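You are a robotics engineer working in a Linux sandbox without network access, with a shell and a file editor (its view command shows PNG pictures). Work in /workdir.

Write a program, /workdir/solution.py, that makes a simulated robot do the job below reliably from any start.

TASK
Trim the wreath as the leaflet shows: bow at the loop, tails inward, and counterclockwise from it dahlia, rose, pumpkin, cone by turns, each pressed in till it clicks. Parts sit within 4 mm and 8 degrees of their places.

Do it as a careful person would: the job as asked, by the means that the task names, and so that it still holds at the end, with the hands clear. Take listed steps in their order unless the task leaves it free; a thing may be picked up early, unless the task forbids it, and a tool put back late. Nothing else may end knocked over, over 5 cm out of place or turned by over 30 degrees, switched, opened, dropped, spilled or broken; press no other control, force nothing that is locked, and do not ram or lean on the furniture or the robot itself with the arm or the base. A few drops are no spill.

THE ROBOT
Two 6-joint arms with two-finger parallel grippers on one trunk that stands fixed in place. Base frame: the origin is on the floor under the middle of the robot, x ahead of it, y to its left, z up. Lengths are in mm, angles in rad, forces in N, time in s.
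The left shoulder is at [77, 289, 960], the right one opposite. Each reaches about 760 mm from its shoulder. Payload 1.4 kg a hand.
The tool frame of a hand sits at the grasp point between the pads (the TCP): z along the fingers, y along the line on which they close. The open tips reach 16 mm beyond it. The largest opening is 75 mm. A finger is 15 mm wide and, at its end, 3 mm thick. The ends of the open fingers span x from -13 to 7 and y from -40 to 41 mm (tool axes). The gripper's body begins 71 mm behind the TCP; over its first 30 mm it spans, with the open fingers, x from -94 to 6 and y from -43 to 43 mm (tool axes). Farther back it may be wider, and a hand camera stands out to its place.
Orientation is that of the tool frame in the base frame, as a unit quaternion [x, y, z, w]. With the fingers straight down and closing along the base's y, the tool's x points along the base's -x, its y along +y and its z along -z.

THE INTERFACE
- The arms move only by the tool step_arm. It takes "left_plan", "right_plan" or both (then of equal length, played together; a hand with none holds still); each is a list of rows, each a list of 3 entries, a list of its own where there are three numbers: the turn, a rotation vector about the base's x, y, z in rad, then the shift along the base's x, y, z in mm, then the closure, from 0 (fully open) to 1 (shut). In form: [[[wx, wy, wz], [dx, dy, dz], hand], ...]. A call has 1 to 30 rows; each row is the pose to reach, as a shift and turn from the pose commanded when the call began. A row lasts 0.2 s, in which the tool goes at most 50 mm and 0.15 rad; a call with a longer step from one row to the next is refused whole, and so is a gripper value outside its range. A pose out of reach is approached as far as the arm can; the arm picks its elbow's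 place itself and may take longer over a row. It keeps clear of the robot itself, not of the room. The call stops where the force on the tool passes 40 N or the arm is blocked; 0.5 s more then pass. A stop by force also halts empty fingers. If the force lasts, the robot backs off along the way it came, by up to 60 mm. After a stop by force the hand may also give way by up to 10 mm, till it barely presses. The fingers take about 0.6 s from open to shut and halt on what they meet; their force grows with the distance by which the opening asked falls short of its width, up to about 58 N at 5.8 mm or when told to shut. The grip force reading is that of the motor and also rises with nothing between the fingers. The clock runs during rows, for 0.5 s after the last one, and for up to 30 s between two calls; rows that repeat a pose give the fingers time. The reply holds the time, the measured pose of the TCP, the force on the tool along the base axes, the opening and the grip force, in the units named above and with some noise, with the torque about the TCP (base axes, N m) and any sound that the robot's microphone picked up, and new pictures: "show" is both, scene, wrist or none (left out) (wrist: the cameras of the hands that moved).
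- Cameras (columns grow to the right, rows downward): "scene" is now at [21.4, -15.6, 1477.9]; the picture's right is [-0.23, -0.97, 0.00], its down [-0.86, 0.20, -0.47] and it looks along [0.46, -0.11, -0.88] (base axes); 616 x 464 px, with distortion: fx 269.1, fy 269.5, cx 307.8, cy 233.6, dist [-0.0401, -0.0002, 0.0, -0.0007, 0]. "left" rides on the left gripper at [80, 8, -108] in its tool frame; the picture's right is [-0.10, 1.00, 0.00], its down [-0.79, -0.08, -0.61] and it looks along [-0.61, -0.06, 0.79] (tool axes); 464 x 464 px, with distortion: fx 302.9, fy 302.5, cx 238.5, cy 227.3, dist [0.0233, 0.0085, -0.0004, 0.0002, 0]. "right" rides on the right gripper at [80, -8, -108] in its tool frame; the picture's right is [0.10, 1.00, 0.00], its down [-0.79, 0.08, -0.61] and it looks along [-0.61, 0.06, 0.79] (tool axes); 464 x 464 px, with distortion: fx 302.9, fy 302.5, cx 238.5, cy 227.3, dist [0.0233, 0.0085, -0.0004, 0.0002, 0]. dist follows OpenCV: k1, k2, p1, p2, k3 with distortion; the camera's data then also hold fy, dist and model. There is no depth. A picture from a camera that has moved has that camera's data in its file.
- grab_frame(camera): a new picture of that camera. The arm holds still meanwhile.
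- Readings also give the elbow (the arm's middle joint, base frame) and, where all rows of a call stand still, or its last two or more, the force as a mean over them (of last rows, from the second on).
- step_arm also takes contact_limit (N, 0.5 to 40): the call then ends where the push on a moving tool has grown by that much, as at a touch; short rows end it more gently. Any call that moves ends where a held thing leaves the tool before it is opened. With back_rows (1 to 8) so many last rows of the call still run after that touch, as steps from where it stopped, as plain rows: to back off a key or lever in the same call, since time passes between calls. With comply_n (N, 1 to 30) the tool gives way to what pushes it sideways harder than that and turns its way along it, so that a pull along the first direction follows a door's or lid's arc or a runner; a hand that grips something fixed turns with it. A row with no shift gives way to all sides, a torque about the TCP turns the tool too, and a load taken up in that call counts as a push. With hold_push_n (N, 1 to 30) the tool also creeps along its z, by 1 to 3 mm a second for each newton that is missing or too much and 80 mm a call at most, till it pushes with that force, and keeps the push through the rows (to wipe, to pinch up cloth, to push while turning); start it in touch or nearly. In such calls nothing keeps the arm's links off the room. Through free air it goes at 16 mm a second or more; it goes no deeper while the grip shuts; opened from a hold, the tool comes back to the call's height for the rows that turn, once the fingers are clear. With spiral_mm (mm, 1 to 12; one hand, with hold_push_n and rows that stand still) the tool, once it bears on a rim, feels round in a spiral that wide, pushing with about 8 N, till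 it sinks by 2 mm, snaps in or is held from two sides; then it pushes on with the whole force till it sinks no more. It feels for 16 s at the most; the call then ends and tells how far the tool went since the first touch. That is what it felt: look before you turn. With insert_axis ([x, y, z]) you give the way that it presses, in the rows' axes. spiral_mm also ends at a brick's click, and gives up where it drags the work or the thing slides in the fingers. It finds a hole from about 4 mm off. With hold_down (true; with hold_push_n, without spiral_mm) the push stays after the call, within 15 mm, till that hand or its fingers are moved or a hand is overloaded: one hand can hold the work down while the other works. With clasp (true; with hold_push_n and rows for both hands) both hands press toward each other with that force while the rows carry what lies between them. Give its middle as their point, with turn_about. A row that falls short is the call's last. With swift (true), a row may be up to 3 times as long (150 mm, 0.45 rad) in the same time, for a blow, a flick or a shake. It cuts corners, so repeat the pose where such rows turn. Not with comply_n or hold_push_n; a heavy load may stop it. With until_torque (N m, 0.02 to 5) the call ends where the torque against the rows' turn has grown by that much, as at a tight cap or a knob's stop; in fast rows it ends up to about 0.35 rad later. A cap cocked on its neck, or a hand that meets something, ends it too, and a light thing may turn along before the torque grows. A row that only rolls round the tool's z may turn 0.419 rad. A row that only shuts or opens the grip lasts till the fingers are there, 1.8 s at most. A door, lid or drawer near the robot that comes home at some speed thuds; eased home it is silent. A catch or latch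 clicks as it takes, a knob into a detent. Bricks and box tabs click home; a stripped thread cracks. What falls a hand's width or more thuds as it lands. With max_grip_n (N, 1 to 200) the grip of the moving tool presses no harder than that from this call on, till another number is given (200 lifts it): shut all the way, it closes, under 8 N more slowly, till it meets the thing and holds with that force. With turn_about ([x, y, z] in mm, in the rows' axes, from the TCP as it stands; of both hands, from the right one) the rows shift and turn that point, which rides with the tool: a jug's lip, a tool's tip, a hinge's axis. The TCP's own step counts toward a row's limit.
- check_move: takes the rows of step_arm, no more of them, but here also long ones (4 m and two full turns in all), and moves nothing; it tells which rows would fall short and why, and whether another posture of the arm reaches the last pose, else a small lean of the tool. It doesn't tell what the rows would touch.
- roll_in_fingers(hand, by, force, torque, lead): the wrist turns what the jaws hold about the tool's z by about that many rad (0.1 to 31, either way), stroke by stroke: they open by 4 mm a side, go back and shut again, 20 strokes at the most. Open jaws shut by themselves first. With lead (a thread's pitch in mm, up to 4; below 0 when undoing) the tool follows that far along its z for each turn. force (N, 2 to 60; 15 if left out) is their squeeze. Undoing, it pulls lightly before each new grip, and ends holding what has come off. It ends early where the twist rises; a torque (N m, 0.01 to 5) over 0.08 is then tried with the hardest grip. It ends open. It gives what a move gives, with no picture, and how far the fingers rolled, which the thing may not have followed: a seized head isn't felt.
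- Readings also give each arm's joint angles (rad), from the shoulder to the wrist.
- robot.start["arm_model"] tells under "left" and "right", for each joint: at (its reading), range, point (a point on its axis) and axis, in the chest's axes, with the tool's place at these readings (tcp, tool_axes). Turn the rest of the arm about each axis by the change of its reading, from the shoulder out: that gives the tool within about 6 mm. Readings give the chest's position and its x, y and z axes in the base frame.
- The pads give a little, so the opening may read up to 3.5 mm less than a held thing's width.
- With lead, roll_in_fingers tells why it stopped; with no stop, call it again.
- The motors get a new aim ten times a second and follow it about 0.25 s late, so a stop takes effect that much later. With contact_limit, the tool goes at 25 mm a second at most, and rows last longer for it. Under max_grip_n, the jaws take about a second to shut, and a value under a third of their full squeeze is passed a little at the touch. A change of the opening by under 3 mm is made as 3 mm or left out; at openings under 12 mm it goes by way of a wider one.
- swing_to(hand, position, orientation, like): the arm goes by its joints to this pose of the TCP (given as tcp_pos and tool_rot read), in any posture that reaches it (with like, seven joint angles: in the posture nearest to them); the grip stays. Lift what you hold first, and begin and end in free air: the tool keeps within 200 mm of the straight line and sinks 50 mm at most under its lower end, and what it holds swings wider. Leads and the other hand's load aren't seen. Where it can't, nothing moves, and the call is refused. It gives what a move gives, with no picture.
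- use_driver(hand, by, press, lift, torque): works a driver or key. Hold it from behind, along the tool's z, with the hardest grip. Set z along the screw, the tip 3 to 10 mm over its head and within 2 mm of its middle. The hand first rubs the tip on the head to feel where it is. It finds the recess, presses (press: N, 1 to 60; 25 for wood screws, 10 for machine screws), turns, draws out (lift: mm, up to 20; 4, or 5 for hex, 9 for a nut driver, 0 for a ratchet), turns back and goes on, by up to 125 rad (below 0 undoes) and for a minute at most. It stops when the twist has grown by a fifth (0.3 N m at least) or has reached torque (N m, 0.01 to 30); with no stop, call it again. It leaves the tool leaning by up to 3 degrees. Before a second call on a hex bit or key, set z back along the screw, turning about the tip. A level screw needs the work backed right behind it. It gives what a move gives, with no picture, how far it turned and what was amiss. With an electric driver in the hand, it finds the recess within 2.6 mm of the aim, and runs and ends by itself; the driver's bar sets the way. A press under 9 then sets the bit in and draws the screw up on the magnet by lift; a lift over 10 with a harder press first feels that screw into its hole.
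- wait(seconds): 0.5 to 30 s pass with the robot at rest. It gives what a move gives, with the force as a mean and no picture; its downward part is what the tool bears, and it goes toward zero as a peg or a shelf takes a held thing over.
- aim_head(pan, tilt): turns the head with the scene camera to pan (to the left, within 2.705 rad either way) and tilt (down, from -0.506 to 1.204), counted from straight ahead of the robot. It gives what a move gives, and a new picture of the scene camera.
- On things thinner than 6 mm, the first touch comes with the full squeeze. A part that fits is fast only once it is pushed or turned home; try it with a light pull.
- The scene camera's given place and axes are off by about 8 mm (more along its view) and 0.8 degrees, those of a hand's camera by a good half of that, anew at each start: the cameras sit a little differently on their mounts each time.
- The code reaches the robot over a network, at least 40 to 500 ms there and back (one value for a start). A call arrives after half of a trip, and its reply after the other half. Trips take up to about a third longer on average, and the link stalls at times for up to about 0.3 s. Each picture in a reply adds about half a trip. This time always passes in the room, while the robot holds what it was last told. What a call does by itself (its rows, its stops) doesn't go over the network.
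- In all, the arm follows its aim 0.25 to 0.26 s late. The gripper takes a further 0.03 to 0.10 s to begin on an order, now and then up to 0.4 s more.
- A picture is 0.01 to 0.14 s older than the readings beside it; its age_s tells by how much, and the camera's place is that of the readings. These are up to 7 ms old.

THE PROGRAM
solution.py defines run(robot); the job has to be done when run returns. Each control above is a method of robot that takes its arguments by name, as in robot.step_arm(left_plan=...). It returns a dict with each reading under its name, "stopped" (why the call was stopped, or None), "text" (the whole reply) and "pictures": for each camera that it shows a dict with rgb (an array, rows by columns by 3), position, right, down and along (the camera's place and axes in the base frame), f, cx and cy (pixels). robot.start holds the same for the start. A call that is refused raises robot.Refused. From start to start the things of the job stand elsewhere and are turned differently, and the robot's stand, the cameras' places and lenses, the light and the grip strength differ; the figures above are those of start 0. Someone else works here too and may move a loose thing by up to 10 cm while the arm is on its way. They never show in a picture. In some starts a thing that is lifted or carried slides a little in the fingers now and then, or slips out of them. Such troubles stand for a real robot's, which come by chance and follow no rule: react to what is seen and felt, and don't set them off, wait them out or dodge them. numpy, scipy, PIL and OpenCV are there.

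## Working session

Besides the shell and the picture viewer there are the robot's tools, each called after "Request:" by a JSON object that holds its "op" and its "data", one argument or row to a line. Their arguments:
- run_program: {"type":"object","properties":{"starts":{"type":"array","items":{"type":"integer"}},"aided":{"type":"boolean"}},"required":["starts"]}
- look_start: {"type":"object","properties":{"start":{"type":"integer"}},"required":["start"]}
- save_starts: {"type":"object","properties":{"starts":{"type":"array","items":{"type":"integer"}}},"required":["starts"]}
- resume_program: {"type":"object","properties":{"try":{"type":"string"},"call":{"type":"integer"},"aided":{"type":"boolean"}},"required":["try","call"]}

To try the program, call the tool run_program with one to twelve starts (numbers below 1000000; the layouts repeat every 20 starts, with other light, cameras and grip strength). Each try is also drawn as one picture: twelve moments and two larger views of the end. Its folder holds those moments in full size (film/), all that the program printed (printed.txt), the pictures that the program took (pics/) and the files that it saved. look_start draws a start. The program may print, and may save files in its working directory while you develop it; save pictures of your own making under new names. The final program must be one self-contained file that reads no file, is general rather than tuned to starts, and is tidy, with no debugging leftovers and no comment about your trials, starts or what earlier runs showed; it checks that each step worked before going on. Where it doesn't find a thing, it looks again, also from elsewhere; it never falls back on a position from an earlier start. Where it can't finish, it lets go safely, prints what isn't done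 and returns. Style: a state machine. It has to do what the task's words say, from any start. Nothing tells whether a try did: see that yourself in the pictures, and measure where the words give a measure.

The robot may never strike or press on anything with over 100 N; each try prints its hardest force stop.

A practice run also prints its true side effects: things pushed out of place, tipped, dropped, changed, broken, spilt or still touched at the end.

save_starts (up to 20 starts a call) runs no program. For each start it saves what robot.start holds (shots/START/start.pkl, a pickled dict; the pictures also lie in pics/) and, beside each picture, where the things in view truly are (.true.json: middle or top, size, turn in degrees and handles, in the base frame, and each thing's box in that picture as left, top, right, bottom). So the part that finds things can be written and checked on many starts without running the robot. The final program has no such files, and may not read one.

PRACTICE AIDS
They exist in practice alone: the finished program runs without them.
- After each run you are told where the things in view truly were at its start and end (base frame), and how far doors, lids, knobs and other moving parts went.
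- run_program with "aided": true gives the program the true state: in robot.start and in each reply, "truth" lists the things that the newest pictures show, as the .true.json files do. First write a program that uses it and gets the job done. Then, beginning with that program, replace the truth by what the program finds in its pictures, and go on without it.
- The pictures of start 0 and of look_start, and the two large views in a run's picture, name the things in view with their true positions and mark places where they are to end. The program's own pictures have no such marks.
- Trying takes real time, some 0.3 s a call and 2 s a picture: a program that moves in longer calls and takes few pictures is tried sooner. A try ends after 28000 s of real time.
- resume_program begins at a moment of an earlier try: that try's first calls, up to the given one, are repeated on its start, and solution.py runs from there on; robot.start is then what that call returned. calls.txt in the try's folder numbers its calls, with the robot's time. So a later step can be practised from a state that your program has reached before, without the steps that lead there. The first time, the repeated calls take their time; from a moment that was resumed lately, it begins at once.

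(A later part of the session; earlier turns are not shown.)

View /workdir/tmp/m2.png

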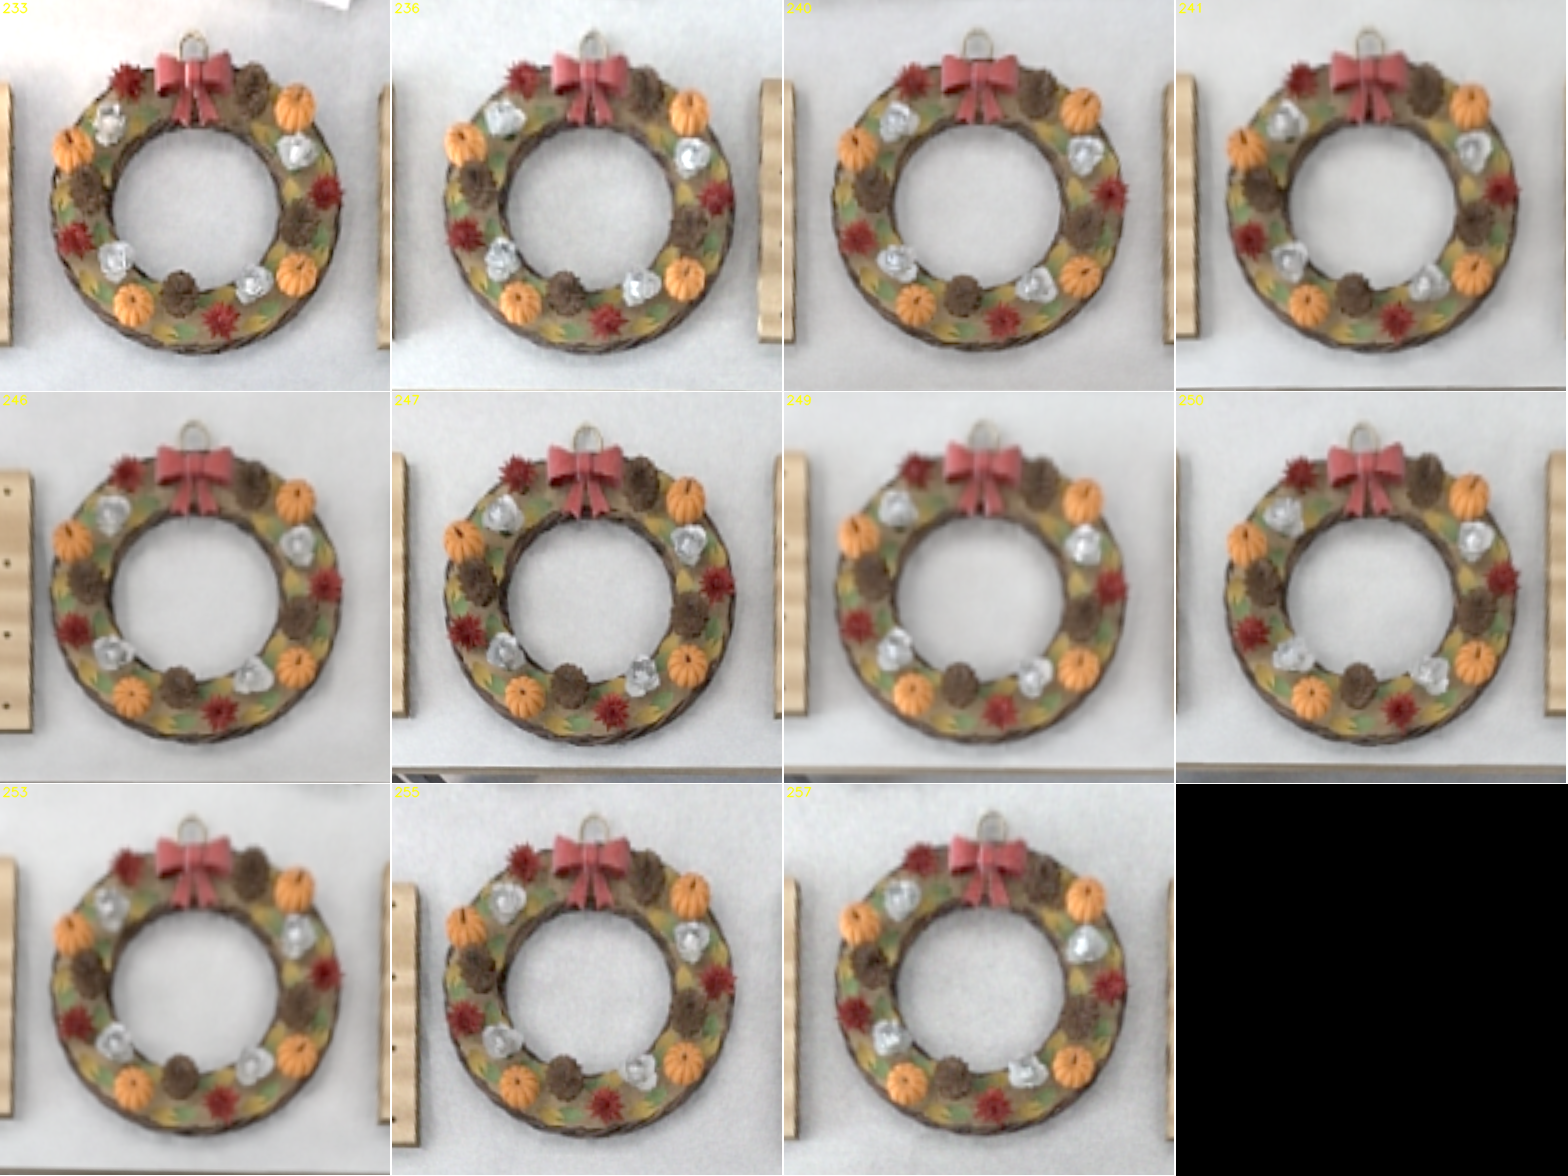

